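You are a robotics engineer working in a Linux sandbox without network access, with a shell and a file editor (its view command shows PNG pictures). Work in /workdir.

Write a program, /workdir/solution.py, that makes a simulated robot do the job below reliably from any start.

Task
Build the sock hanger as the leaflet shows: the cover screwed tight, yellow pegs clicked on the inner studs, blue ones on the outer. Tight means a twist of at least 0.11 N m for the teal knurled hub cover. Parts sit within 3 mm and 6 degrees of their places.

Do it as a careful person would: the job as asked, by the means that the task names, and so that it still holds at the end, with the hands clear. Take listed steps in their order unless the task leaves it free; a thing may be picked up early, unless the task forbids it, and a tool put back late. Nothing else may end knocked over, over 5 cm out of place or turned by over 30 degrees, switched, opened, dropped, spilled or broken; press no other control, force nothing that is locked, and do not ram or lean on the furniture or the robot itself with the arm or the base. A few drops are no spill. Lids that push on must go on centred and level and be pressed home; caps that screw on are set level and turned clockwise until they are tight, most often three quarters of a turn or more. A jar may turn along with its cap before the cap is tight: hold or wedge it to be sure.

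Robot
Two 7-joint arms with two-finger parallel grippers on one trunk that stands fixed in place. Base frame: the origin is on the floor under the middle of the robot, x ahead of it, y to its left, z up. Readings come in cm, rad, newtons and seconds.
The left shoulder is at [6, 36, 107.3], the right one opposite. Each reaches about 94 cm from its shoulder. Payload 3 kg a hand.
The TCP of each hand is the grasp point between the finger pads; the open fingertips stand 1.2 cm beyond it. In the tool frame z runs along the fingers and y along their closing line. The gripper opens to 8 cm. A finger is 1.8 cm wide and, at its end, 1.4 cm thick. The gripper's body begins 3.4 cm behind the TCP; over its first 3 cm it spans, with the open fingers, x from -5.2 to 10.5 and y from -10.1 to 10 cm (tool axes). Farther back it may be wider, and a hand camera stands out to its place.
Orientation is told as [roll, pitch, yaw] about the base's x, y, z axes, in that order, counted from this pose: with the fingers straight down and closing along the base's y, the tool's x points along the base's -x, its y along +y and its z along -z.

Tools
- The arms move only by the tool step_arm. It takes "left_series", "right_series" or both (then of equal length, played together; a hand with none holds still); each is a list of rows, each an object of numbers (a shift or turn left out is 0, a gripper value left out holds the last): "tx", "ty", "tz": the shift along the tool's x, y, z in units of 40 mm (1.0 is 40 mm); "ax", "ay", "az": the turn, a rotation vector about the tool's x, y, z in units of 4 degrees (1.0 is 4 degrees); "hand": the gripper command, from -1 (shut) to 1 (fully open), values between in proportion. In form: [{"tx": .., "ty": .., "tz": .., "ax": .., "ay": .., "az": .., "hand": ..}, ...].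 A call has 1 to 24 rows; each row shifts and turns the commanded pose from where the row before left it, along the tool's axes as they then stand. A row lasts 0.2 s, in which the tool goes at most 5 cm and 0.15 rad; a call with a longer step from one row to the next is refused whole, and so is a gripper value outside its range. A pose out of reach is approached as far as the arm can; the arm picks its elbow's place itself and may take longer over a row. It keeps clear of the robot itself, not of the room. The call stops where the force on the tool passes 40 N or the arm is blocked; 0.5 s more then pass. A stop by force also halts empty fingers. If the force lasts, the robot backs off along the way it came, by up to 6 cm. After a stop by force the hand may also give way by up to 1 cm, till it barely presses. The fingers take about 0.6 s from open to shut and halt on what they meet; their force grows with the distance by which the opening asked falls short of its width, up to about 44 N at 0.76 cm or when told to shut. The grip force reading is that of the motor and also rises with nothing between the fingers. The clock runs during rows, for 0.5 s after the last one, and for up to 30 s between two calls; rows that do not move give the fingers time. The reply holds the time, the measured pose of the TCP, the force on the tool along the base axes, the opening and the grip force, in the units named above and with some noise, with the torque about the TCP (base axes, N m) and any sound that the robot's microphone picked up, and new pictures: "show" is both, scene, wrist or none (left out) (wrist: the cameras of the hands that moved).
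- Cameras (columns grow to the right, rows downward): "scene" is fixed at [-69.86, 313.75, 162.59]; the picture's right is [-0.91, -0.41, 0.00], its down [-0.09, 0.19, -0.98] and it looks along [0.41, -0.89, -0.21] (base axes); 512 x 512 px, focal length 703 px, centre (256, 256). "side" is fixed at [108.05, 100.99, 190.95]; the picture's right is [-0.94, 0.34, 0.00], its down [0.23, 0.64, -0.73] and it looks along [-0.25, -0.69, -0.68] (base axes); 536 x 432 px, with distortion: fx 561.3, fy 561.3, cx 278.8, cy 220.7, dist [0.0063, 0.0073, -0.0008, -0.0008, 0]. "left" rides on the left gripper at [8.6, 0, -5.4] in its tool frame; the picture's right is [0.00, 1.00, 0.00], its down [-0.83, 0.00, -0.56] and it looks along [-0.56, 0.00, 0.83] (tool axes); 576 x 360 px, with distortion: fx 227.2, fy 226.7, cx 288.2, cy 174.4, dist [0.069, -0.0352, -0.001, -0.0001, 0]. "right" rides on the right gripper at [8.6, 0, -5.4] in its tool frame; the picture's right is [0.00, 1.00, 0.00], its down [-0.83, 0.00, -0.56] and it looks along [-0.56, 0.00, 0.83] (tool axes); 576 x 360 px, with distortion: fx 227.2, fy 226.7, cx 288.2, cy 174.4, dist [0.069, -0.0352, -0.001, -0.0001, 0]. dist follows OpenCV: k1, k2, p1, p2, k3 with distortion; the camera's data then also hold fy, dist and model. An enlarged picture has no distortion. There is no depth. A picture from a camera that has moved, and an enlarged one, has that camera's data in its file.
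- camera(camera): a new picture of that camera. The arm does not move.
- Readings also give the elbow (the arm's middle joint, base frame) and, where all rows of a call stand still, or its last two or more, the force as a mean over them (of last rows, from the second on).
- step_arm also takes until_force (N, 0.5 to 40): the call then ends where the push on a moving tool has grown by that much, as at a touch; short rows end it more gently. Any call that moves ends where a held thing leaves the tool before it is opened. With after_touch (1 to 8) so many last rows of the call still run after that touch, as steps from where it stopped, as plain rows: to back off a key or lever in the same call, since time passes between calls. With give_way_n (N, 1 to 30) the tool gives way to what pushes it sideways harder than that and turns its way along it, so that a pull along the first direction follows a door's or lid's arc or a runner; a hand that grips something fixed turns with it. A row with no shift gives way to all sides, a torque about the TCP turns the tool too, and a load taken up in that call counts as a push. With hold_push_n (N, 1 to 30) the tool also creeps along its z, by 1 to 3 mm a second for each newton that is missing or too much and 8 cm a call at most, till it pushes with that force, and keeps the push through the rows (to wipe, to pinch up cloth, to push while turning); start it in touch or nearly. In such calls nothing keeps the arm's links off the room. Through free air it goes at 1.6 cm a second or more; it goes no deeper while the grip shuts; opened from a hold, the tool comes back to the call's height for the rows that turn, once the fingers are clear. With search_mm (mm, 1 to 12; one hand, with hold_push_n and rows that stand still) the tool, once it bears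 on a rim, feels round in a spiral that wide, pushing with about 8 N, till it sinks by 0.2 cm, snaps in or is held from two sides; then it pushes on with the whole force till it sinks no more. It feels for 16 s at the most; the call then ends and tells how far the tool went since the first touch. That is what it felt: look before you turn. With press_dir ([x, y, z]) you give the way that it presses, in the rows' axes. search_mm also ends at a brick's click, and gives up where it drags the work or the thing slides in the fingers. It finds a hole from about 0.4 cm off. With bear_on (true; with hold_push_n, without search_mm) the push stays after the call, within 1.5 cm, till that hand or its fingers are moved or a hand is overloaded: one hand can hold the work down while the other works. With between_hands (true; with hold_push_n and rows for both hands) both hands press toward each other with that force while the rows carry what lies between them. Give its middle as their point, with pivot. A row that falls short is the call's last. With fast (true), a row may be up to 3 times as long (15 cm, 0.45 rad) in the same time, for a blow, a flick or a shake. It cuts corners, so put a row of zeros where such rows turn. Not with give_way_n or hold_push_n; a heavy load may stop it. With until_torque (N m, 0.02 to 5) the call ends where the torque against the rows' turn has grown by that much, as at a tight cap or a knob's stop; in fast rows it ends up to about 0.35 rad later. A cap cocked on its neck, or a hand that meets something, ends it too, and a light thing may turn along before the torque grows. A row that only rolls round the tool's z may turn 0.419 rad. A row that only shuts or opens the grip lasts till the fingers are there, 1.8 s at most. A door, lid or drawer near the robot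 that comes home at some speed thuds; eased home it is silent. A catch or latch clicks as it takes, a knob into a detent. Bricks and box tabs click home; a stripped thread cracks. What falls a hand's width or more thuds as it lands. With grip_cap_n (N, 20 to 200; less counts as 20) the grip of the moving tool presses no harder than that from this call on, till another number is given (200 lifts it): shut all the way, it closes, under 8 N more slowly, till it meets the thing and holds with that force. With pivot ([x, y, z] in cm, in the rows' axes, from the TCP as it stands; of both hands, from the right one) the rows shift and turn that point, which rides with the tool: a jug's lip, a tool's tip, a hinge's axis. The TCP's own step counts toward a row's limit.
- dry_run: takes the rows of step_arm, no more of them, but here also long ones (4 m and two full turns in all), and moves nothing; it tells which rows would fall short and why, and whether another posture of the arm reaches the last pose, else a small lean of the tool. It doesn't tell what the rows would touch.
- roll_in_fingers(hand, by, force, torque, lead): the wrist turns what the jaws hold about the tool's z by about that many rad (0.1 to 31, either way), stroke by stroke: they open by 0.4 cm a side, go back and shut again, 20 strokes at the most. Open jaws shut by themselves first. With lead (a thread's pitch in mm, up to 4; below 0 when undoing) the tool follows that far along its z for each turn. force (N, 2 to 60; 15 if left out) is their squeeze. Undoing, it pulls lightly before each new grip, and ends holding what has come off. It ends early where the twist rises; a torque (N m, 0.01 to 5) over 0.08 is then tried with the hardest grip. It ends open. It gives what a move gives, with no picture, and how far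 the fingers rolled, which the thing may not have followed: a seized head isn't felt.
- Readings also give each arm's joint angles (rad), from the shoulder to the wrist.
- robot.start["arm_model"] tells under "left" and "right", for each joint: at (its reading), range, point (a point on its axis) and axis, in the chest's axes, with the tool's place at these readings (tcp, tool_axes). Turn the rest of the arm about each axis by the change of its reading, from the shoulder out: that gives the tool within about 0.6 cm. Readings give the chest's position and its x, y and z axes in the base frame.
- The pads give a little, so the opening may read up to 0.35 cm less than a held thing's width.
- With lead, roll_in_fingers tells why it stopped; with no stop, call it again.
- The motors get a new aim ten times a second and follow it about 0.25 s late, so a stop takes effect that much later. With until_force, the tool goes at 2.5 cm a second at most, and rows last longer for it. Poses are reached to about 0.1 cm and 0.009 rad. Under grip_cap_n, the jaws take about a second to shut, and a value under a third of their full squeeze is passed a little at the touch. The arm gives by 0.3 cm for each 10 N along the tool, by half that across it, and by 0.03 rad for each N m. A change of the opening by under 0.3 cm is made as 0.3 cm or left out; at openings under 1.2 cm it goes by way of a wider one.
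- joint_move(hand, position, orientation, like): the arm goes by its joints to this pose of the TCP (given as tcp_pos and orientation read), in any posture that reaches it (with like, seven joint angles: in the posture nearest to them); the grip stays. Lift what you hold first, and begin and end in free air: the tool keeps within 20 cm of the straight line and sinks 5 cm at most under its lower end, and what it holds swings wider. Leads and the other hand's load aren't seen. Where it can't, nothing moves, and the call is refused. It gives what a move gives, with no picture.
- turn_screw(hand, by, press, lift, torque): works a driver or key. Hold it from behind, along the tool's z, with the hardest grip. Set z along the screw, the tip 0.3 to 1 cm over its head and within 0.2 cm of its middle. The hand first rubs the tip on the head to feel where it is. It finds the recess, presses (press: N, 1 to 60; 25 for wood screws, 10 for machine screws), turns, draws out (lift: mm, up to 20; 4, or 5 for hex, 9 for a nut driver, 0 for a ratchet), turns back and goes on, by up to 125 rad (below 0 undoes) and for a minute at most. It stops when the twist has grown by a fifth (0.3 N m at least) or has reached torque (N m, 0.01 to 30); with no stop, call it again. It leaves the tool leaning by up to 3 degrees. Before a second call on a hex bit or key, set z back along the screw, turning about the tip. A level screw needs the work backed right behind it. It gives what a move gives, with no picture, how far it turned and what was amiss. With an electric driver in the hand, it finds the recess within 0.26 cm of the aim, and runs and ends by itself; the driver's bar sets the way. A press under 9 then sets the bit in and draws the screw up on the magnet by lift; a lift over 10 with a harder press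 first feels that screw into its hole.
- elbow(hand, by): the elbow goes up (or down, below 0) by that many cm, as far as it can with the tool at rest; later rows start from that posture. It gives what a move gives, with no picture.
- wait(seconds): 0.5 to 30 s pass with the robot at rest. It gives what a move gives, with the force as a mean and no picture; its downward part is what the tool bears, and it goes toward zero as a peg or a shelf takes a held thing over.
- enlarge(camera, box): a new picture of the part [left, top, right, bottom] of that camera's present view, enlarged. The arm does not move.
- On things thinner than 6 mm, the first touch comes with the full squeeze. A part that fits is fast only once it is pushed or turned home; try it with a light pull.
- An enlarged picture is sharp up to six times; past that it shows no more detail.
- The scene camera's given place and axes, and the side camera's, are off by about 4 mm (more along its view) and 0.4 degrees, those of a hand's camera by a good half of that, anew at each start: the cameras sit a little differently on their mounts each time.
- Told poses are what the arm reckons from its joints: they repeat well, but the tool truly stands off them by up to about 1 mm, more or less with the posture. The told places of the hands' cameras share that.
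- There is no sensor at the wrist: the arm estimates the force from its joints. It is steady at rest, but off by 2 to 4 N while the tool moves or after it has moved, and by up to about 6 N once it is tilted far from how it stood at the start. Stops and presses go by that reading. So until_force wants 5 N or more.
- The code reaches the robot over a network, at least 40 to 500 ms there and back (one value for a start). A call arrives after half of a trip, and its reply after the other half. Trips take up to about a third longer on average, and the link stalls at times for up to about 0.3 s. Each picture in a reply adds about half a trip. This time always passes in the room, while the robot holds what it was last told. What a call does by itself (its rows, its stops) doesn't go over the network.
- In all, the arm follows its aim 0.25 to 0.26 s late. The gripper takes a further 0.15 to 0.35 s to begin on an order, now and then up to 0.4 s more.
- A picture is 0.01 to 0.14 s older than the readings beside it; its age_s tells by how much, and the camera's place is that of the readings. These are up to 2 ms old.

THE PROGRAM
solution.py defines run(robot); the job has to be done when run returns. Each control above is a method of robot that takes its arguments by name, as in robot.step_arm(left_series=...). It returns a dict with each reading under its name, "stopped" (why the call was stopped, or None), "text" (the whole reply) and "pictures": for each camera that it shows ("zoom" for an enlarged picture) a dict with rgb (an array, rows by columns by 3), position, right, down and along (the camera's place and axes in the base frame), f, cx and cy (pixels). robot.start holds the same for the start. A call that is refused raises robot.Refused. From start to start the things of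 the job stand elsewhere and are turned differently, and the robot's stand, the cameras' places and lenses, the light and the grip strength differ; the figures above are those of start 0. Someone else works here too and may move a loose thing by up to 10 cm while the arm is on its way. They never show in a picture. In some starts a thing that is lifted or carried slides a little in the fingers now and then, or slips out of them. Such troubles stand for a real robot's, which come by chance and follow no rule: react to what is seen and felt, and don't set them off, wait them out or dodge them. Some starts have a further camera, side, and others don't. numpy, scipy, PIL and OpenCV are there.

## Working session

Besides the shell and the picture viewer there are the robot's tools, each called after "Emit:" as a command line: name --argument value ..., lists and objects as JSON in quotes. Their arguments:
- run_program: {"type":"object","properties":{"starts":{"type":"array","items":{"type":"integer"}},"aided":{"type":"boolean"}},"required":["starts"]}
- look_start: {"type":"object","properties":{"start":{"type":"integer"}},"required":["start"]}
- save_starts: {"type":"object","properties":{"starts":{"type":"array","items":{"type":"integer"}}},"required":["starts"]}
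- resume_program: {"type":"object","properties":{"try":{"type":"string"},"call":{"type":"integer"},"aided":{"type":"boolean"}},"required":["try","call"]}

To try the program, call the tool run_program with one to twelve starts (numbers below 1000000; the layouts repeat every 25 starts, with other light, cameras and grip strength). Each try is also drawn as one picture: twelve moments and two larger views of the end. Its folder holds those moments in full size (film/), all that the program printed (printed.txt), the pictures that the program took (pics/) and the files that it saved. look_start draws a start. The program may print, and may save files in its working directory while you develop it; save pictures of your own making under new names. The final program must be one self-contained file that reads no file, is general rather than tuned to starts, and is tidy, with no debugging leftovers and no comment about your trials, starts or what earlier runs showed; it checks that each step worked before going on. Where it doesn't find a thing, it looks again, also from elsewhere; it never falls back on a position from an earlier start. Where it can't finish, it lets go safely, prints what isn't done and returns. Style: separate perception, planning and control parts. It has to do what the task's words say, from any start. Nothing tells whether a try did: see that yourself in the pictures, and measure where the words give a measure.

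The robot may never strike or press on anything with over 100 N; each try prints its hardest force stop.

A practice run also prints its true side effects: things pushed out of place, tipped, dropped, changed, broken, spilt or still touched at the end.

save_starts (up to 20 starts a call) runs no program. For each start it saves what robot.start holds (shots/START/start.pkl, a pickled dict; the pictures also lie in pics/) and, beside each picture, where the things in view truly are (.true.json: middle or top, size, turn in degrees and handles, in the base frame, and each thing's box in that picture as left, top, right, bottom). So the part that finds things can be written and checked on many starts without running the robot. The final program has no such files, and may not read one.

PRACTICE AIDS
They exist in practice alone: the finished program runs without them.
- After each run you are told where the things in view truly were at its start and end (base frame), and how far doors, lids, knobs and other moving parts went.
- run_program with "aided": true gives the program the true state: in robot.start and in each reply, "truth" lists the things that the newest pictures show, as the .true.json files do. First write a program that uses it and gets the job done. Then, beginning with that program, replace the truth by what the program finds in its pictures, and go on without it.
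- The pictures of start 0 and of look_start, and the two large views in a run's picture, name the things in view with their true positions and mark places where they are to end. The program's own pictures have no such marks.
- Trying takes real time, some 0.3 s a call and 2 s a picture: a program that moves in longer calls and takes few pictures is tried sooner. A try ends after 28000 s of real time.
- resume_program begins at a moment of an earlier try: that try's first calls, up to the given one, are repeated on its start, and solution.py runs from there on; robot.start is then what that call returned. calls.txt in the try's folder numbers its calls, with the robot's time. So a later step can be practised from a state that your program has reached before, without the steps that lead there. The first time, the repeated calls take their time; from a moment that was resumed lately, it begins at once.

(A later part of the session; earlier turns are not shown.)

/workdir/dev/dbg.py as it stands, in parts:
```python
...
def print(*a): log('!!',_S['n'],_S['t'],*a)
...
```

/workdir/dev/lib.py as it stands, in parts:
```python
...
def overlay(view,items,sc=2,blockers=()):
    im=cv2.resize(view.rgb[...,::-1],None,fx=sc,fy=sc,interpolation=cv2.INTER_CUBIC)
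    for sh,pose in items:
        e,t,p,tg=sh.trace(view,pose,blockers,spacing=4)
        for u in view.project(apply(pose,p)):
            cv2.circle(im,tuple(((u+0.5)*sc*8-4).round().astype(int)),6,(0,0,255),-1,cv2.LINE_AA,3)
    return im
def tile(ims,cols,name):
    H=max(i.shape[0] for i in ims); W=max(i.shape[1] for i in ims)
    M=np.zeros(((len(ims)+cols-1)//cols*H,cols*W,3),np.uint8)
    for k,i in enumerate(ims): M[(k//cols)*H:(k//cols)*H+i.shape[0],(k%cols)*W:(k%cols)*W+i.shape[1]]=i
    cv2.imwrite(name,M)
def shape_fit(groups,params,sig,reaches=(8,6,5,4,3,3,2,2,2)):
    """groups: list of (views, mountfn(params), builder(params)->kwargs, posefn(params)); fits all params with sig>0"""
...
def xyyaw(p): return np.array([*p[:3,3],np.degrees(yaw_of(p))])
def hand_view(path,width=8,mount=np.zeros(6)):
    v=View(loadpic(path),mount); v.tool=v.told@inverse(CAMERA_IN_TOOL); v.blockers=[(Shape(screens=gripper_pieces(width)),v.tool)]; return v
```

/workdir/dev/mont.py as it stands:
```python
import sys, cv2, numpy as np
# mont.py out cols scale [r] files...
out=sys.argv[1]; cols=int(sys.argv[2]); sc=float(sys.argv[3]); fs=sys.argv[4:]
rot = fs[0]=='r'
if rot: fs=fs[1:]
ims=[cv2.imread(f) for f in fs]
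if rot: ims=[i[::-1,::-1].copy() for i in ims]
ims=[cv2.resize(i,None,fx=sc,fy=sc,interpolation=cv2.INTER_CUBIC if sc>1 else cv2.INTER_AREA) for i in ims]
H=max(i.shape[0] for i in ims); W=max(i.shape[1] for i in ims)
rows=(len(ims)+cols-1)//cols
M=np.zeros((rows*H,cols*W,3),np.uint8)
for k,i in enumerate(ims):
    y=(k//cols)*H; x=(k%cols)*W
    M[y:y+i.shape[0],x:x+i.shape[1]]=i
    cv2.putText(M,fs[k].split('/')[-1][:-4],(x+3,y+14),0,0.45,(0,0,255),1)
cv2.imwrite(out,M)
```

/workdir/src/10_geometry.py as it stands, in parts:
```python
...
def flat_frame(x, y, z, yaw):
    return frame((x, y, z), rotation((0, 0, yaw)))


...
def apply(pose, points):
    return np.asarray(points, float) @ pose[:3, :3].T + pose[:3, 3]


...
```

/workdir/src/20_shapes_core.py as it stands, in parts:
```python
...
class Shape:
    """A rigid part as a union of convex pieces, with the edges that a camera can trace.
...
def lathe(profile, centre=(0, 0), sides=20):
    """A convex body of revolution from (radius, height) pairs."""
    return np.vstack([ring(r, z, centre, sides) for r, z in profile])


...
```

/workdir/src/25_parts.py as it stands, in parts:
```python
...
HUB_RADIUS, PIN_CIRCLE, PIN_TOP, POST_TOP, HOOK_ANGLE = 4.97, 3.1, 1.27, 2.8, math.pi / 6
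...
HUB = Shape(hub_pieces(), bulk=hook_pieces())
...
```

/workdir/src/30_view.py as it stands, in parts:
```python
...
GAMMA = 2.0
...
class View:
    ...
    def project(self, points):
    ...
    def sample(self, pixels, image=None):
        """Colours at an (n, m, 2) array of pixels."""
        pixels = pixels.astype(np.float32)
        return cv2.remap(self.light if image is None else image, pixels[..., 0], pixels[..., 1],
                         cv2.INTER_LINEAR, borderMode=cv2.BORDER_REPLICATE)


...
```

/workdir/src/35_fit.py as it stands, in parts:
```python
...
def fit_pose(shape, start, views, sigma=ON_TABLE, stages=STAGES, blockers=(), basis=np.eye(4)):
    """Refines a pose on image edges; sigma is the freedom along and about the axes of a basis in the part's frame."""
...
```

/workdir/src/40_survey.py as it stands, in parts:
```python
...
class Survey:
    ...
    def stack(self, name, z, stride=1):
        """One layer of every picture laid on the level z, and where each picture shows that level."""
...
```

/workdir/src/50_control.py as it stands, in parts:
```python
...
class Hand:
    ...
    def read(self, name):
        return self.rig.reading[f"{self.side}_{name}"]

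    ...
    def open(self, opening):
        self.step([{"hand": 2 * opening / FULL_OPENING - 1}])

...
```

```bash
cd /workdir; awk '/> fit_cover/{f=1} /LOOK tight/{f=0} f' runs/021_start304/log.txt | grep -v TRUTH | sed 's/j=\[.*\]//' | cut -c1-170; for s in 300 301 302 305 306 308 309 310 311 313 314; do grep -A3 "screw .* 0.75" runs/020_start$s/log.txt | sed -n 2,4p | grep -o "Mz=[-0-9.]*" | tr '\n' ' '; echo; done
```

```text
> fit_cover 173 t=None
> take 173 t=None  
    174 t=288.8 l5 p=[67.75  8.05 94.  ] a=[ 1.49 -0.01] F=[-0.4  0.2  0.4] Mz=-0.09 w=2.42  
    175 t=293.1 l18 p=[ 58.2   64.06 102.01] a=[-0.9  -0.01] F=[-1.7  1.4 -0.4] Mz=-0.13 w=2.42  
    176 t=295.9 r11 p=[ 63.08 -20.78  81.47] a=[1.57 0.  ] F=[-1.1  0.4  1.8] Mz=-0.01 w=4.58  
  FIT 177 rest cover s=0.70 n=554 at=[ 63.08 -20.77  74.06   0.  ] d=[0.09 0.02 0.   0.   0.   0.  ]
    178 t=299.3 r5 p=[ 63.02 -20.84  76.12] a=[ 1.57 -0.  ] F=[ 1.7 -0.4  1.2] Mz=0.12 w=4.58  
    179 t=301.0 r1 p=[ 63.02 -20.83  76.07] a=[ 1.57 -0.  ] F=[1.4 0.3 1.1] Mz=0.12 w=3.11  
  TOOK cover right spoke 0 grip [0.   0.   2.   1.57 0.  ] goal [67.3   1.64 75.53 10.34] cost 0.02
    180 t=305.7 r20 p=[63.61 -1.74 81.34] a=[-2.4  0. ] F=[0.3 0.3 0.3] Mz=0.02 w=3.11  
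  FIT 182 held cover s=0.83 n=452 at=[ 63.68  -1.75  79.36 132.59] d=[ 0.1   0.05 -0.08 -0.03  0.23 -0.06]
  FIT 182 rest hub s=0.82 n=513 at=[ 67.14   1.81  74.11 -34.78] d=[-0.22  0.04 -0.02  0.    0.   -0.12]
    183 t=307.6 r2 p=[67.09  1.81 80.15] a=[-2.39 -0.  ] F=[-0.1  1.1  2.1] Mz=0.06 w=3.11  
    184 t=308.4 r1 p=[67.04  1.84 79.2 ] a=[-2.4 -0. ] F=[0.6 1.5 1.8] Mz=-0.02 w=3.11  
    185 t=309.4 r2 p=[67.09  1.67 79.11] a=[-2.4 -0. ] F=[ 0.4  1.7 -0.4] Mz=-0.03 w=3.11  
    186 t=310.5 r2 p=[67.15  1.82 79.09] a=[-2.4 -0. ] F=[1.4 0.9 2.4] Mz=-0.06 w=3.11  
    187 t=311.6 r2 p=[67.04  1.76 79.19] a=[-2.4 -0. ] F=[ 2.2 -0.8  1.4] Mz=-0.08 w=3.11  
    188 t=312.6 r2 p=[67.15  1.82 79.15] a=[-2.4 -0. ] F=[0.7 1.1 1.8] Mz=-0.06 w=3.11  
    189 t=314.2 r5 p=[67.12  1.83 78.02] a=[-2.4 -0. ] F=[ 0.5 -0.5  4.8] Mz=0.09 w=3.11  
> screw 189 t=314.2 right 5.1 12.0
    190 t=315.7 r4 p=[67.16  1.86 78.01] a=[-2.4 -0. ] F=[-1.1  0.7 12.2] Mz=0.04 w=3.11  
    191 t=321.1 r24 p=[67.26  1.84 77.82] a=[-1.22  0.  ] F=[-0.4 -1.5  9.6] Mz=-0.01 w=3.11  
    192 t=322.2 r2 p=[67.22  1.8  77.83] a=[-1.22  0.  ] F=[0.2 0.9 4.1] Mz=-0.03 w=3.11  
    193 t=323.8 r1 p=[67.21  1.79 77.82] a=[-1.22  0.  ] F=[ 0.9  0.9 -0.3] Mz=-0.03 w=4.58  
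    194 t=324.7 r1 p=[67.1   1.74 78.72] a=[-1.22 -0.  ] F=[ 0.   1.2 -0.3] Mz=0.02 w=4.58  
> tighten 194 t=324.7
    195 t=330.1 r24 p=[67.08  1.79 80.17] a=[ 1.82 -0.  ] F=[0.2 1.2 0.3] Mz=-0.01 w=4.58  
    196 t=333.9 r15 p=[67.14  1.81 80.45] a=[-2.39  0.  ] F=[0.3 0.5 0.2] Mz=-0.04 w=4.58  
  SCREWED 197 cover [67.26  1.82 76.  ] hub [ 67.22   1.83  74.08 -34.97] h 1.923
    198 t=336.6 r4 p=[67.2   1.83 77.99] a=[-2.39 -0.  ] F=[0.2 1.1 0.8] Mz=0.04 w=4.58  
    199 t=338.4 r1 p=[67.22  1.81 78.  ] a=[-2.39 -0.  ] F=[0.1 0.7 1.3] Mz=0.06 w=3.08  
> screw 199 t=338.4 right 5.1 12.0
    200 t=339.8 r4 p=[67.3   1.83 78.  ] a=[-2.39 -0.  ] F=[-0.7 -0.7 10.8] Mz=0.01 w=3.08  
    201 t=345.2 r24 p=[67.4   1.97 77.79] a=[-1.21  0.  ] F=[ 1.7  2.5 11.4] Mz=0.0 w=3.08  
    202 t=346.3 r2 p=[67.3   1.86 77.78] a=[-1.21  0.  ] F=[1.5 0.5 4.5] Mz=-0.03 w=3.08  
    203 t=347.6 r1 p=[67.21  1.83 77.58] a=[-1.21  0.  ] F=[-1.2  1.1 -0.7] Mz=0.1 w=4.58  
    204 t=348.4 r1 p=[67.18  1.83 78.7 ] a=[-1.21  0.  ] F=[-0.4  1.3  0.9] Mz=-0.05 w=4.58  
    205 t=353.9 r24 p=[67.27  1.81 80.12] a=[1.82 0.  ] F=[ 0.9  2.3 -0.4] Mz=-0.05 w=4.58  
    206 t=357.5 r15 p=[67.28  1.78 80.45] a=[-2.39  0.01] F=[0.6 1.2 1.2] Mz=0.06 w=4.58  
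  SCREWED 207 cover [67.34  1.88 75.85] hub [ 67.32   1.88  74.12 -35.1 ] h 1.736
    208 t=360.2 r4 p=[67.25  1.89 77.85] a=[-2.4 -0. ] F=[ 0.7 -1.5  0.1] Mz=0.07 w=4.58  
    209 t=362.0 r1 p=[67.26  1.88 77.86] a=[-2.4 -0. ] F=[-0.2 -1.4  0.3] Mz=0.05 w=3.08  
> screw 209 t=362.0 right 5.1 12.0
    210 t=363.4 r4 p=[67.39  1.97 77.83] a=[-2.4  0. ] F=[-2.6 -2.5 13. ] Mz=0.01 w=3.08  
    211 t=368.9 r24 p=[67.41  1.99 77.62] a=[-1.22  0.01] F=[-1.1  0.  12.2] Mz=0.03 w=3.08  
    212 t=370.1 r3 p=[67.29  1.93 77.64] a=[-1.22  0.01] F=[1.9 1.8 4.8] Mz=0.0 w=3.08  
    213 t=371.1 r1 p=[67.25  1.94 77.45] a=[-1.22  0.  ] F=[1.  0.6 1.6] Mz=-0.03 w=4.58  
    214 t=372.0 r1 p=[67.23  1.9  78.64] a=[-1.22  0.  ] F=[ 0.8 -0.8  0.3] Mz=-0.01 w=4.58  
    215 t=377.5 r24 p=[67.27  1.9  80.14] a=[1.82 0.  ] F=[0.8 1.5 1.4] Mz=0.02 w=4.58  
    216 t=381.3 r15 p=[67.28  1.94 80.39] a=[-2.39 -0.  ] F=[0.6 1.4 0.8] Mz=-0.03 w=4.58  
  SCREWED 217 cover [67.4   2.05 75.71] hub [ 67.38   2.04  74.14 -35.09] h 1.571
    218 t=383.9 r4 p=[67.4   2.   77.72] a=[-2.4  0. ] F=[-0.9  2.1 -0.3] Mz=0.08 w=4.58  
    219 t=385.7 r1 p=[67.37  1.97 77.72] a=[-2.4  -0.01] F=[-0.8  0.9  0. ] Mz=0.1 w=3.08  
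> screw 219 t=385.7 right 5.1 12.0
    220 t=387.1 r4 p=[67.51  2.01 77.67] a=[-2.4 -0. ] F=[-1.6 -1.9 11.3] Mz=0.09 w=3.08  
    221 t=392.7 r24 p=[67.61  2.11 77.51] a=[-1.21  0.  ] F=[ 2.3  1.  10.3] Mz=0.2 w=3.08  
    222 t=393.7 r2 p=[67.55  2.13 77.51] a=[-1.21  0.  ] F=[1.7 1.1 5.3] Mz=0.0 w=3.08  
    223 t=395.4 r1 p=[67.53  2.15 77.51] a=[-1.21  0.  ] F=[-0.8  0.3  0.4] Mz=-0.01 w=4.58  
    224 t=396.4 r1 p=[67.38  2.02 78.32] a=[-1.21  0.  ] F=[0.9 1.4 0.1] Mz=-0.06 w=4.58  
    225 t=401.9 r24 p=[67.37  2.01 80.1 ] a=[1.82 0.01] F=[ 2.2  0.3 -1.6] Mz=0.02 w=4.58  
    226 t=405.6 r15 p=[67.38  2.02 80.48] a=[-2.4  -0.01] F=[0.2 0.6 0.3] Mz=0.0 w=4.58  
  SCREWED 227 cover [67.54  2.24 75.57] hub [ 67.52   2.25  74.1  -51.87] h 1.473
    228 t=408.3 r4 p=[67.6   2.21 77.58] a=[-2.4 -0. ] F=[0.1 2.4 1.8] Mz=0.04 w=4.58  
    229 t=409.5 r1 p=[67.6   2.21 77.54] a=[-2.4 -0. ] F=[0.7 2.7 1.9] Mz=0.03 w=3.08  
> screw 229 t=409.5 right 0.75 28.0
    230 t=411.0 r4 p=[67.82  2.36 77.5 ] a=[-2.4   0.01] F=[-4.3 -1.8 25.7] Mz=-0.06 w=3.08  
    231 t=415.2 r12 p=[68.06  2.42 77.1 ] a=[-3.13  0.01] F=[ 3.6 -0.3 25. ] Mz=0.45 w=3.04  
    232 t=416.6 r4 p=[67.78  2.32 77.12] a=[3.14 0.01] F=[ 2.4  1.3 11.2] Mz=0.0 w=3.04  
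    233 t=418.3 r1 p=[67.77  2.31 77.12] a=[3.14 0.01] F=[0.3 0.  1.5] Mz=0.05 w=4.65  
    234 t=419.3 r1 p=[67.59  2.25 77.78] a=[3.14 0.  ] F=[ 1.9  1.5 -0.6] Mz=0.08 w=4.65  
    235 t=421.6 r8 p=[67.47  2.2  80.27] a=[-2.39  0.  ] F=[0.5 0.1 0.4] Mz=-0.02 w=4.65  
  SCREWED 236 cover [67.69  2.43 75.58] hub [ 67.69   2.41  74.13 -73.57] h 1.451
> take_stock 236 t=None
    237 t=423.9 r5 p=[67.61  2.29 94.04] a=[-2.4 -0. ] F=[-0.7  1.5 -1. ] Mz=0.05 w=4.65  
    238 t=426.1 r7 p=[ 77.99 -21.    98.85] a=[3.14 0.6 ] F=[ 0.2  1.8 -0.2] Mz=-0.16 w=8.01  
    240 t=427.7 r4 p=[ 60.95 -21.03  98.58] a=[-3.14  0.6 ] F=[ 0.4  1.4 -0.9] Mz=-0.02 w=8.01  
    242 t=432.0 r17 p=[ 58.07 -63.94 102.19] a=[0.89 0.01] F=[-0.5  1.4  0.2] Mz=0.1 w=8.01  
    243 t=436.0 l17 p=[77.76 20.91 98.69] a=[3.14 0.6 ] F=[ 0.3 -0.4 -0.3] Mz=-0.3 w=8.01  
    245 t=437.8 l4 p=[60.92 21.07 98.67] a=[3.14 0.6 ] F=[0.5 0.  0. ] Mz=-0.19 w=8.01  
  STOCK table 74.05 hub [  67.61    2.46   74.05 -135.79] board [ 82.01 -27.86  74.05  81.21] edge 51.4 backdrop 103.2
    b[ 86.3 -36.1  81.2] y[ 80.9 -35.3  81.2] b[ 75.4 -34.4  81.2] y[ 87.1 -31.2  81.2] b[ 81.6 -30.3  81.2] y[ 76.2 -29.5  81.2] y[ 87.8 -26.2  81.2] y[ 82.4 -25.4  81.2
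    247 t=443.5 l17 p=[ 57.96  64.   101.93] a=[-0.88 -0.  ] F=[-0.3 -1.  -1. ] Mz=-0.06 w=8.01  
    248 t=448.3 r17 p=[64.59  2.38 92.17] a=[3.14 0.55] F=[0.9 1.6 2.6] Mz=-0.11 w=8.01  
Mz=-0.01 Mz=0.41 Mz=0.02 
Mz=0.17 Mz=0.69 Mz=0.27 
Mz=0.06 Mz=0.38 Mz=-0.01 
Mz=0.22 Mz=0.41 Mz=0.09 
Mz=0.13 Mz=0.58 Mz=0.04 
Mz=0.0 Mz=0.13 Mz=0.1 
Mz=0.04 Mz=0.37 Mz=0.08 
Mz=0.25 Mz=0.32 Mz=-0.1 
Mz=0.1 Mz=0.45 Mz=0.06 
Mz=0.08 Mz=0.07 Mz=-0.04 
Mz=0.15 Mz=0.33 Mz=0.08 
```

```bash
cd /workdir; grep -B9 -A3 "stopped in row 1" runs/021_start301/log.txt | sed 's/j=\[.*\]//' | cut -c1-200; ls runs/021_start304/pics | sed -n 1,60p | grep png | tr '\n' ' '
```

```text
  FIT 88 held arm s=0.81 n=255 at=[ 66.97   4.69  75.48 -89.94] d=[ 0.06  0.   -0.18  0.01 -2.71 -0.25]
  FIT 88 rest hub s=0.87 n=1116 at=[ 66.91   7.79  74.03 -30.28] d=[ 0.02 -0.02 -0.03  0.    0.   -0.02]
    89 t=168.4 l1 p=[66.92  1.36 76.61] a=[-1.58  0.05] F=[ 0.6 -0.1  0.7] Mz=-0.08 w=1.33  
    90 t=169.4 l2 p=[66.79  1.33 76.37] a=[-1.58  0.05] F=[0.5 0.9 0.6] Mz=0.01 w=1.33  
    91 t=170.5 l2 p=[66.87  1.45 76.48] a=[-1.58  0.05] F=[ 0.4  0.5 -0.1] Mz=-0.12 w=1.33  
    92 t=171.5 l2 p=[66.82  1.31 76.48] a=[-1.58  0.05] F=[ 0.5  0.8 -0.3] Mz=-0.11 w=1.33  
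    93 t=172.5 l2 p=[66.88  1.45 76.48] a=[-1.58  0.05] F=[ 0.9  1.  -0.9] Mz=-0.01 w=1.33  
    94 t=173.6 l2 p=[66.81  1.4  75.96] a=[-1.58  0.05] F=[ 0.4  0.3 -0.7] Mz=0.04 w=1.33  
    95 t=174.8 l3 p=[66.87  1.38 75.59] a=[-1.58  0.04] F=[0.3 1.2 2.8] Mz=-0.05 w=1.33  
    96 t=175.8 l1 p=[66.93  1.41 75.51] a=[-1.58  0.04] F=[ 1.1  0.7 -0.2] Mz=-0.18 w=2.45  stopped in row 1 (left hand): the force on the tool passed its limit at 40 N (the readings are from after th
    97 t=176.9 l2 p=[66.83  1.44 79.47] a=[-1.58  0.04] F=[-0.2  0.5 -0.4] Mz=-0.02 w=2.45  
  TRUTH 98 hub [71.5, 7.9, 75.3] -90.0 arms 359:-1
  FIT 98 rest hub s=0.84 n=625 at=[ 66.91   7.79  74.06 -30.27] d=[-0.    0.01  0.04  0.    0.    0.01]
000_left.png 000_right.png 000_scene.png 000_side.png 004_left.png 006_left.png 010_right.png 013_right.png 016_zoom.png 027_zoom.png 029_zoom.png 032_zoom.png 034_zoom.png 040_zoom.png 042_zoom.png 046_left.png 049_left.png 053_right.png 055_right.png 058_zoom.png 071_zoom.png 073_zoom.png 076_zoom.png 078_zoom.png 082_zoom.png 084_zoom.png 087_zoom.png 090_left.png 092_left.png 097_right.png 
```

```bash
cd /workdir; for s in 300 301 302 304 305 306 308 309 310 311 313 314; do echo -n "$s: "; grep -E "SCREWED" runs/020_start$s/log.txt | sed 's/.*hub \[//; s/\] h//' | awk '{printf "%s/%s  ", $4,$5}'; echo; done; for s in 308 313; do grep -A6 "screw .* 0.75" runs/020_start$s/log.txt | sed 's/j=\[.*\]//' | cut -c1-150; done; python3 dev/mont.py /tmp/m.png 3 1 runs/021_start304/pics/{090,092}_left.png runs/021_start304/pics/08[247]_zoom.png; ls runs/021_start304/pics | grep png | sed -n 30,40p; grep -n "" runs/021_start304/calls.txt | sed -n 62,70p | cut -c1-150
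```

```text
300: -35.33/1.982  -35.73/1.779  -35.63/1.592  -51.13/1.481  -81.5/1.474  
301: -29.62/1.912  -29.8/1.707  -30.13/1.546  -47.86/1.482  -69.37/1.445  
302: -34.35/1.897  -34.62/1.721  -35.78/1.611  -53.21/1.491  -33.17/1.51  
304: -34.84/1.913  -35.11/1.715  -35.62/1.554  -51.91/1.465  -74.47/1.472  
305: -33.96/1.938  -34.34/1.744  -34.64/1.577  -51.35/1.54  -78.51/1.488  
306: -44.12/1.923  -44.61/1.754  -45.36/1.565  -62.73/1.458  -41.18/1.472  
308: -29.53/1.938  -29.91/1.751  -31.21/1.57  -45.33/1.478  -72.5/1.487  
309: -44.5/1.883  -44.78/1.691  -45./1.519  -60.63/1.451  -86.9/1.446  
310: -29.11/1.903  -29.4/1.731  -30.17/1.527  -55.84/1.476  -30.03/1.508  
311: -35.7/1.886  -35.93/1.747  -36.08/1.585  -52.3/1.49  -72.86/1.492  
313: -152.64/1.84  -153.57/1.682  -153.69/1.474  -154.35/1.468  -154.39/1.438  -177.78/1.492  
314: -35.24/1.928  -35.58/1.747  -36.43/1.586  -62.88/1.481  -45.51/1.505  
> screw 180 t=314.7 right 0.75 28.0
    181 t=316.0 r4 p=[69.94  6.44 77.4 ] a=[-2.37  0.01] F=[-5.5 -5.8 26.9] Mz=0.0 w=3.1  
    182 t=321.2 r12 p=[70.13  6.54 77.06] a=[-3.09  0.01] F=[0.  0.6 0.8] Mz=0.13 w=3.06  stopped in row 12 (right hand): the torque grew by the amoun
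    183 t=322.2 r2 p=[70.14  6.55 77.06] a=[-3.09  0.01] F=[0.  0.5 0.4] Mz=0.1 w=3.06  
    184 t=323.2 r1 p=[70.22  6.56 77.04] a=[-3.09  0.01] F=[1.6 0.2 2.1] Mz=0.1 w=4.54  
    185 t=324.0 r1 p=[70.11  6.5  78.15] a=[-3.1   0.01] F=[ 0.6 -0.1 -0.8] Mz=0.17 w=4.54  
    186 t=326.2 r8 p=[69.73  6.27 80.18] a=[-2.36  0.  ] F=[ 0.8 -0.4  1.1] Mz=0.1 w=4.54  
> screw 234 t=403.5 right 0.75 28.0
    235 t=404.9 r4 p=[67.26  2.36 77.7 ] a=[-2.39  0.01] F=[-3.2 -2.4 25.8] Mz=0.08 w=3.04 
    236 t=407.9 r12 p=[67.34  2.36 77.62] a=[-3.14  0.01] F=[-3.2 -3.4 30.1] Mz=0.07 w=3.04 
    237 t=409.3 r4 p=[67.16  2.26 77.67] a=[-3.14  0.01] F=[2.3 2.3 3.9] Mz=-0.04 w=3.04 
    238 t=410.9 r1 p=[67.15  2.25 77.66] a=[-3.14  0.01] F=[ 1.   1.1 -0.3] Mz=-0.03 w=4.64 
    239 t=411.6 r1 p=[67.05  2.26 78.66] a=[-3.14 -0.01] F=[0.7 0.  0. ] Mz=-0.03 w=4.64 
    240 t=413.9 r8 p=[67.19  2.18 80.42] a=[-2.38  0.01] F=[1.5 0.1 1.6] Mz=-0.03 w=4.64 
--
> screw 253 t=440.8 right 0.75 28.0
    254 t=442.2 r4 p=[67.44  2.56 77.51] a=[-2.39  0.01] F=[-3.4 -5.1 27.8] Mz=0.15 w=3.1 
    255 t=446.8 r12 p=[67.67  2.69 77.08] a=[-3.12  0.01] F=[ 0.8  1.3 28. ] Mz=0.44 w=3.04 
    256 t=448.1 r4 p=[67.41  2.57 77.09] a=[3.14 0.01] F=[ 1.4  0.7 10.7] Mz=0.0 w=3.04 
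    257 t=449.6 r1 p=[67.38  2.56 77.1 ] a=[3.14 0.01] F=[0.3 0.2 1.4] Mz=-0.02 w=4.54 
    258 t=450.3 r1 p=[67.27  2.43 77.83] a=[ 3.14 -0.  ] F=[0.8 1.  1.2] Mz=-0.07 w=4.54 
    259 t=452.5 r8 p=[67.25  2.37 80.37] a=[-2.38  0.  ] F=[1.3 1.5 0.8] Mz=0.0 w=4.54 
097_right.png
099_right.png
103_zoom.png
108_zoom.png
109_zoom.png
118_zoom.png
120_zoom.png
125_zoom.png
126_zoom.png
132_zoom.png
135_zoom.png
62:62 126.2 s step_arm
63:63 127.4 s step_arm
64:64 127.6 s enlarge
65:65 130.5 s step_arm
66:66 130.6 s enlarge
67:67 133.6 s step_arm
68:68 133.7 s enlarge
69:69 135.2 s step_arm
70:70 137.0 s step_arm
```

View /tmp/m.png

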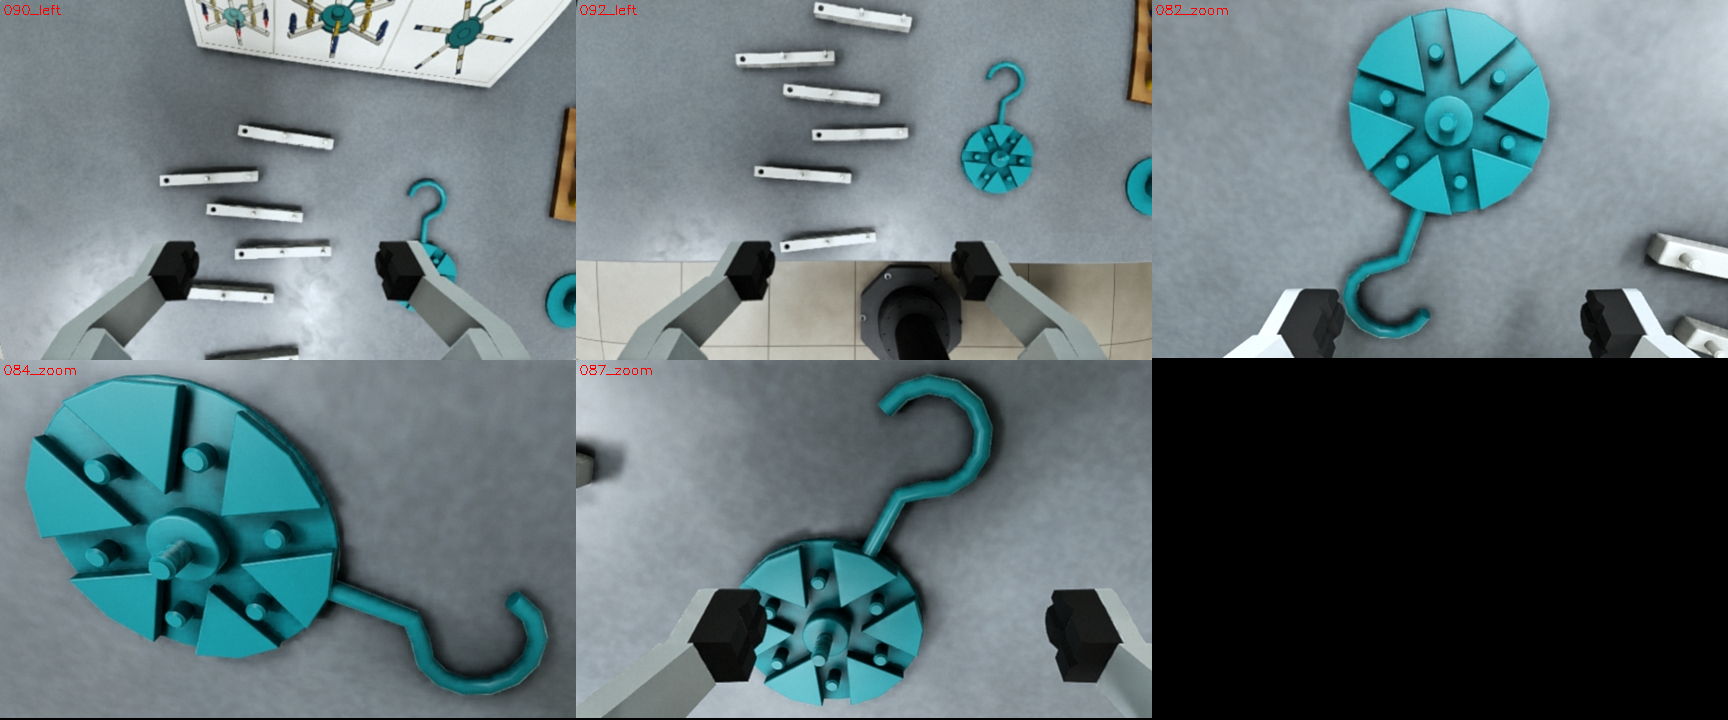

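```bash
cd /workdir; cat > dev/t6.py <<'EOF'
exec(open('/workdir/dev/lib.py').read())
m=np.array([0.049,-0.004,0.1,-0.00219,0.00036,-0.00079])
views=[hand_view(f'runs/021_start304/pics/{n}_zoom.png',8,m) for n in ('082','084','087')]
hub=flat_frame(67.33,1.79,74.04,math.radians(-35.13))
hub=fit_pose(HUB,hub,views,(1,1,1,0,0,.1)).pose; print(xyyaw(hub))
H=hub@flat_frame(0,0,0,HOOK_ANGLE)
g=np.stack(np.meshgrid(np.arange(4,15.5,0.015),np.arange(-4,4,0.015)),-1); P=np.dstack([g,np.full(g.shape[:2],0.4)])
ims=[]
for v in views:
    im=v.sample(v.project(apply(H,P)),v.rgb[...,::-1].copy())
    for x in range(4,16): cv2.line(im,(int((x-4)/.015),0),(int((x-4)/.015),999),(0,0,255),1)
    for y in range(-4,5): cv2.line(im,(0,int((y+4)/.015)),(999,int((y+4)/.015)),(0,0,255),1)
    ims.append(im)
tile(ims[::2],2,'/tmp/m.png')
EOF
python3 dev/t6.py
```

```text
[ 67.329   1.811  74.042 -35.033]
```

View /tmp/m.png

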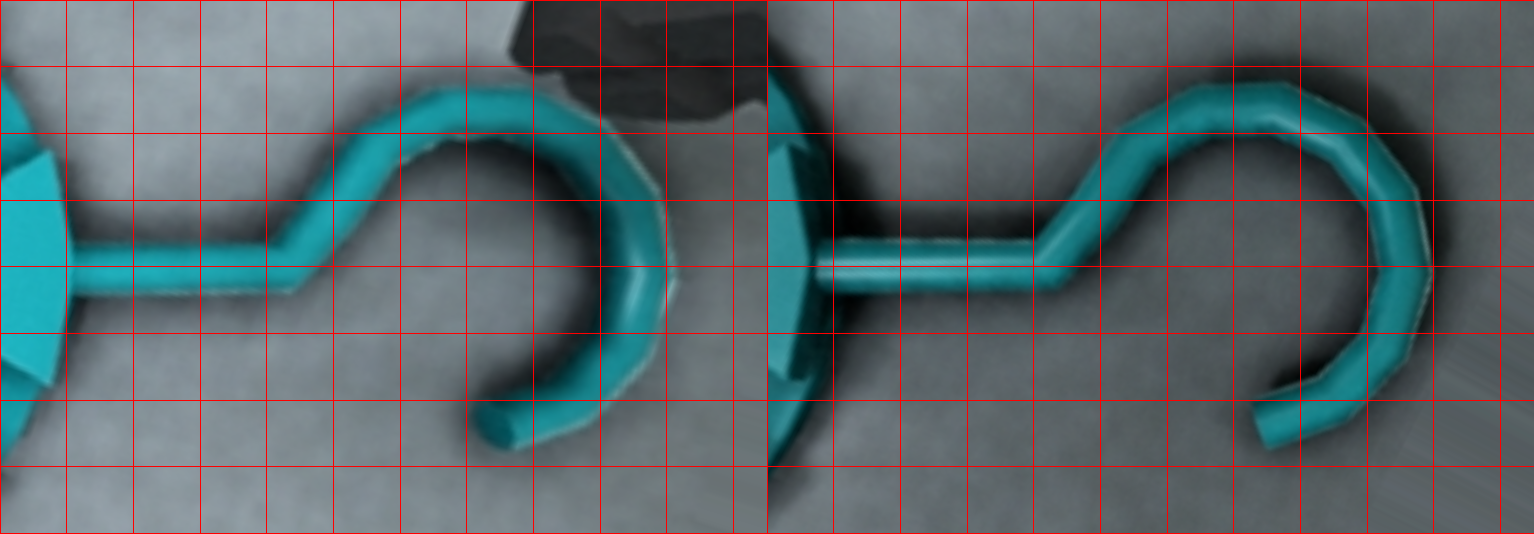

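```bash
cd /workdir; cat >> dev/t6.py <<'EOF'
def rod(a,b,r,z,sides=12):
    a,b=np.array(a),np.array(b); d=b-a
    pose=flat_frame(*a,z,math.atan2(d[1],d[0]))
    return apply(pose,lathe([(r,0),(r,np.linalg.norm(d))],sides=sides)[:,[2,0,1]])
def build(p):
    pts=[(4.9,0),(p['k'],0)]+[(p['c']+p['R']*math.cos(a),p['R']*math.sin(a)) for a in np.linspace(p['a0'],p['a1'],8)]
    return dict(solids=[rod(a,b,p['r'],p['z']) for a,b in zip(pts,pts[1:])])
m2=np.array([0.14,-0.015,-0.072,0.00232,0.00231,0.00177])
import os
zs=sorted(f for f in os.listdir('runs/021_start301/pics') if f.endswith('zoom.png'))
groups=[(views,lambda p:m,build,lambda p:H)]
p=shape_fit(groups,dict(k=8.2,c=11.2,R=2.4,a0=-2.3,a1=1.48,r=0.37,z=0.42),dict(k=.3,c=.3,R=.3,a0=.1,a1=.1,r=.1,z=.2))
print({k:round(v,3) for k,v in p.items()})
tile([overlay(v,[(Shape(**build(p)),H)],1.5) for v in views],2,'/tmp/m.png')
EOF
python3 dev/t6.py
```

```text
[ 67.329   1.811  74.042 -35.033]
med abs 0.843093603849411 698
{'k': np.float64(8.218), 'c': np.float64(11.246), 'R': np.float64(2.422), 'a0': np.float64(-2.278), 'a1': np.float64(1.499), 'r': np.float64(0.277), 'z': np.float64(0.591)}
```

View /tmp/m.png

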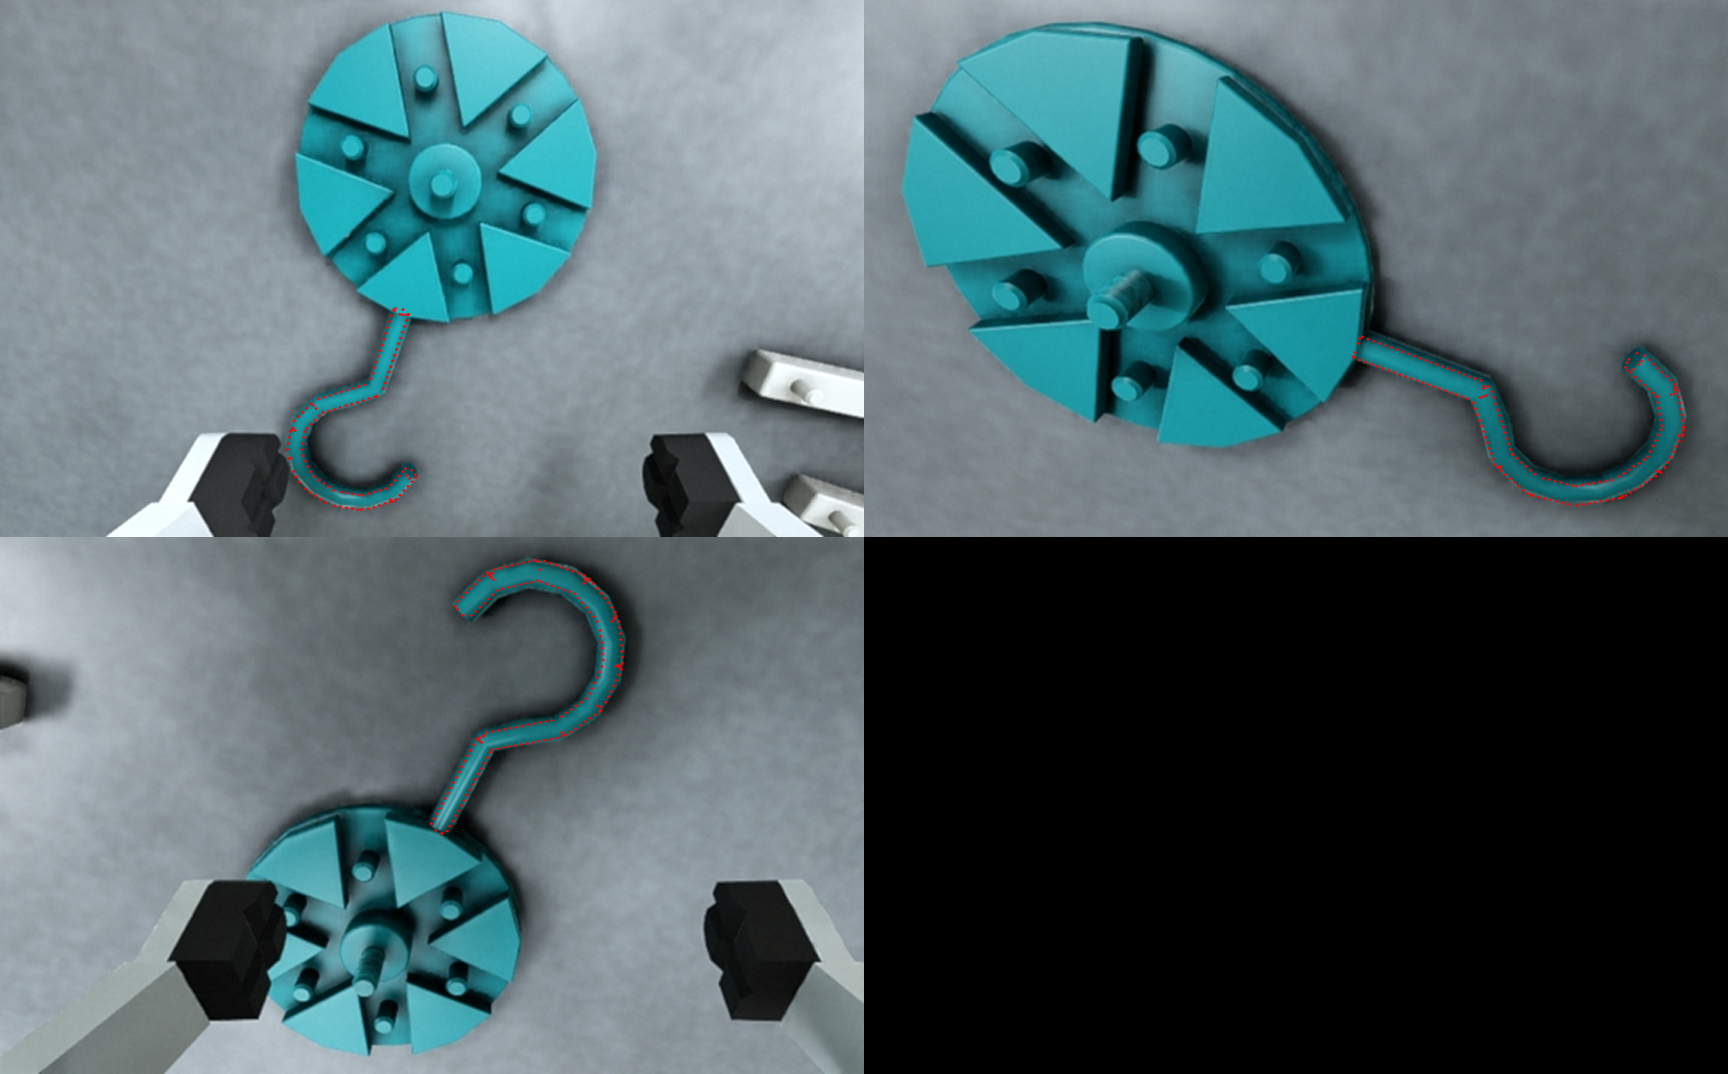

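```bash
cd /workdir; cat >> dev/t6.py <<'EOF'
def chroma(v):
    v=copy.copy(v); t=v.light**(1/GAMMA); v.light=((t+0.02)/(t.sum(2,keepdims=True)+0.06)*1.5)**GAMMA; return v
cv=[chroma(v) for v in views]
groups=[(cv,lambda p:m,build,lambda p:H)]
p=shape_fit(groups,dict(k=8.2,c=11.2,R=2.4,a0=-2.3,a1=1.48,r=0.37,z=0.42),dict(k=.3,c=.3,R=.3,a0=.1,a1=.1,r=.1,z=.2))
print({k:round(v,3) for k,v in p.items()})
for v in cv: v.rgb=(np.clip(v.light**.5,0,1)*255).astype(np.uint8)
tile([overlay(v,[(Shape(**build(p)),H)],1.5) for v in cv],2,'/tmp/m.png')
for v in cv: f=fit_pose(Shape(**build(p)),H,[v],(0,0,0,0,0,.1)); print(xyyaw(f.pose),f.support)
EOF
python3 dev/t6.py
```

```text
[ 67.329   1.811  74.042 -35.033]
med abs 0.843093603849411 698
{'k': np.float64(8.218), 'c': np.float64(11.246), 'R': np.float64(2.422), 'a0': np.float64(-2.278), 'a1': np.float64(1.499), 'r': np.float64(0.277), 'z': np.float64(0.591)}
med abs 0.6370374709367752 727
{'k': np.float64(8.294), 'c': np.float64(11.204), 'R': np.float64(2.381), 'a0': np.float64(-2.259), 'a1': np.float64(1.471), 'r': np.float64(0.357), 'z': np.float64(0.415)}
[67.329  1.811 74.042 -5.084] 0.7499723434448242
[67.329  1.811 74.042 -5.072] 0.7523650527000427
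[67.329  1.811 74.042 -4.914] 0.5858951210975647
```

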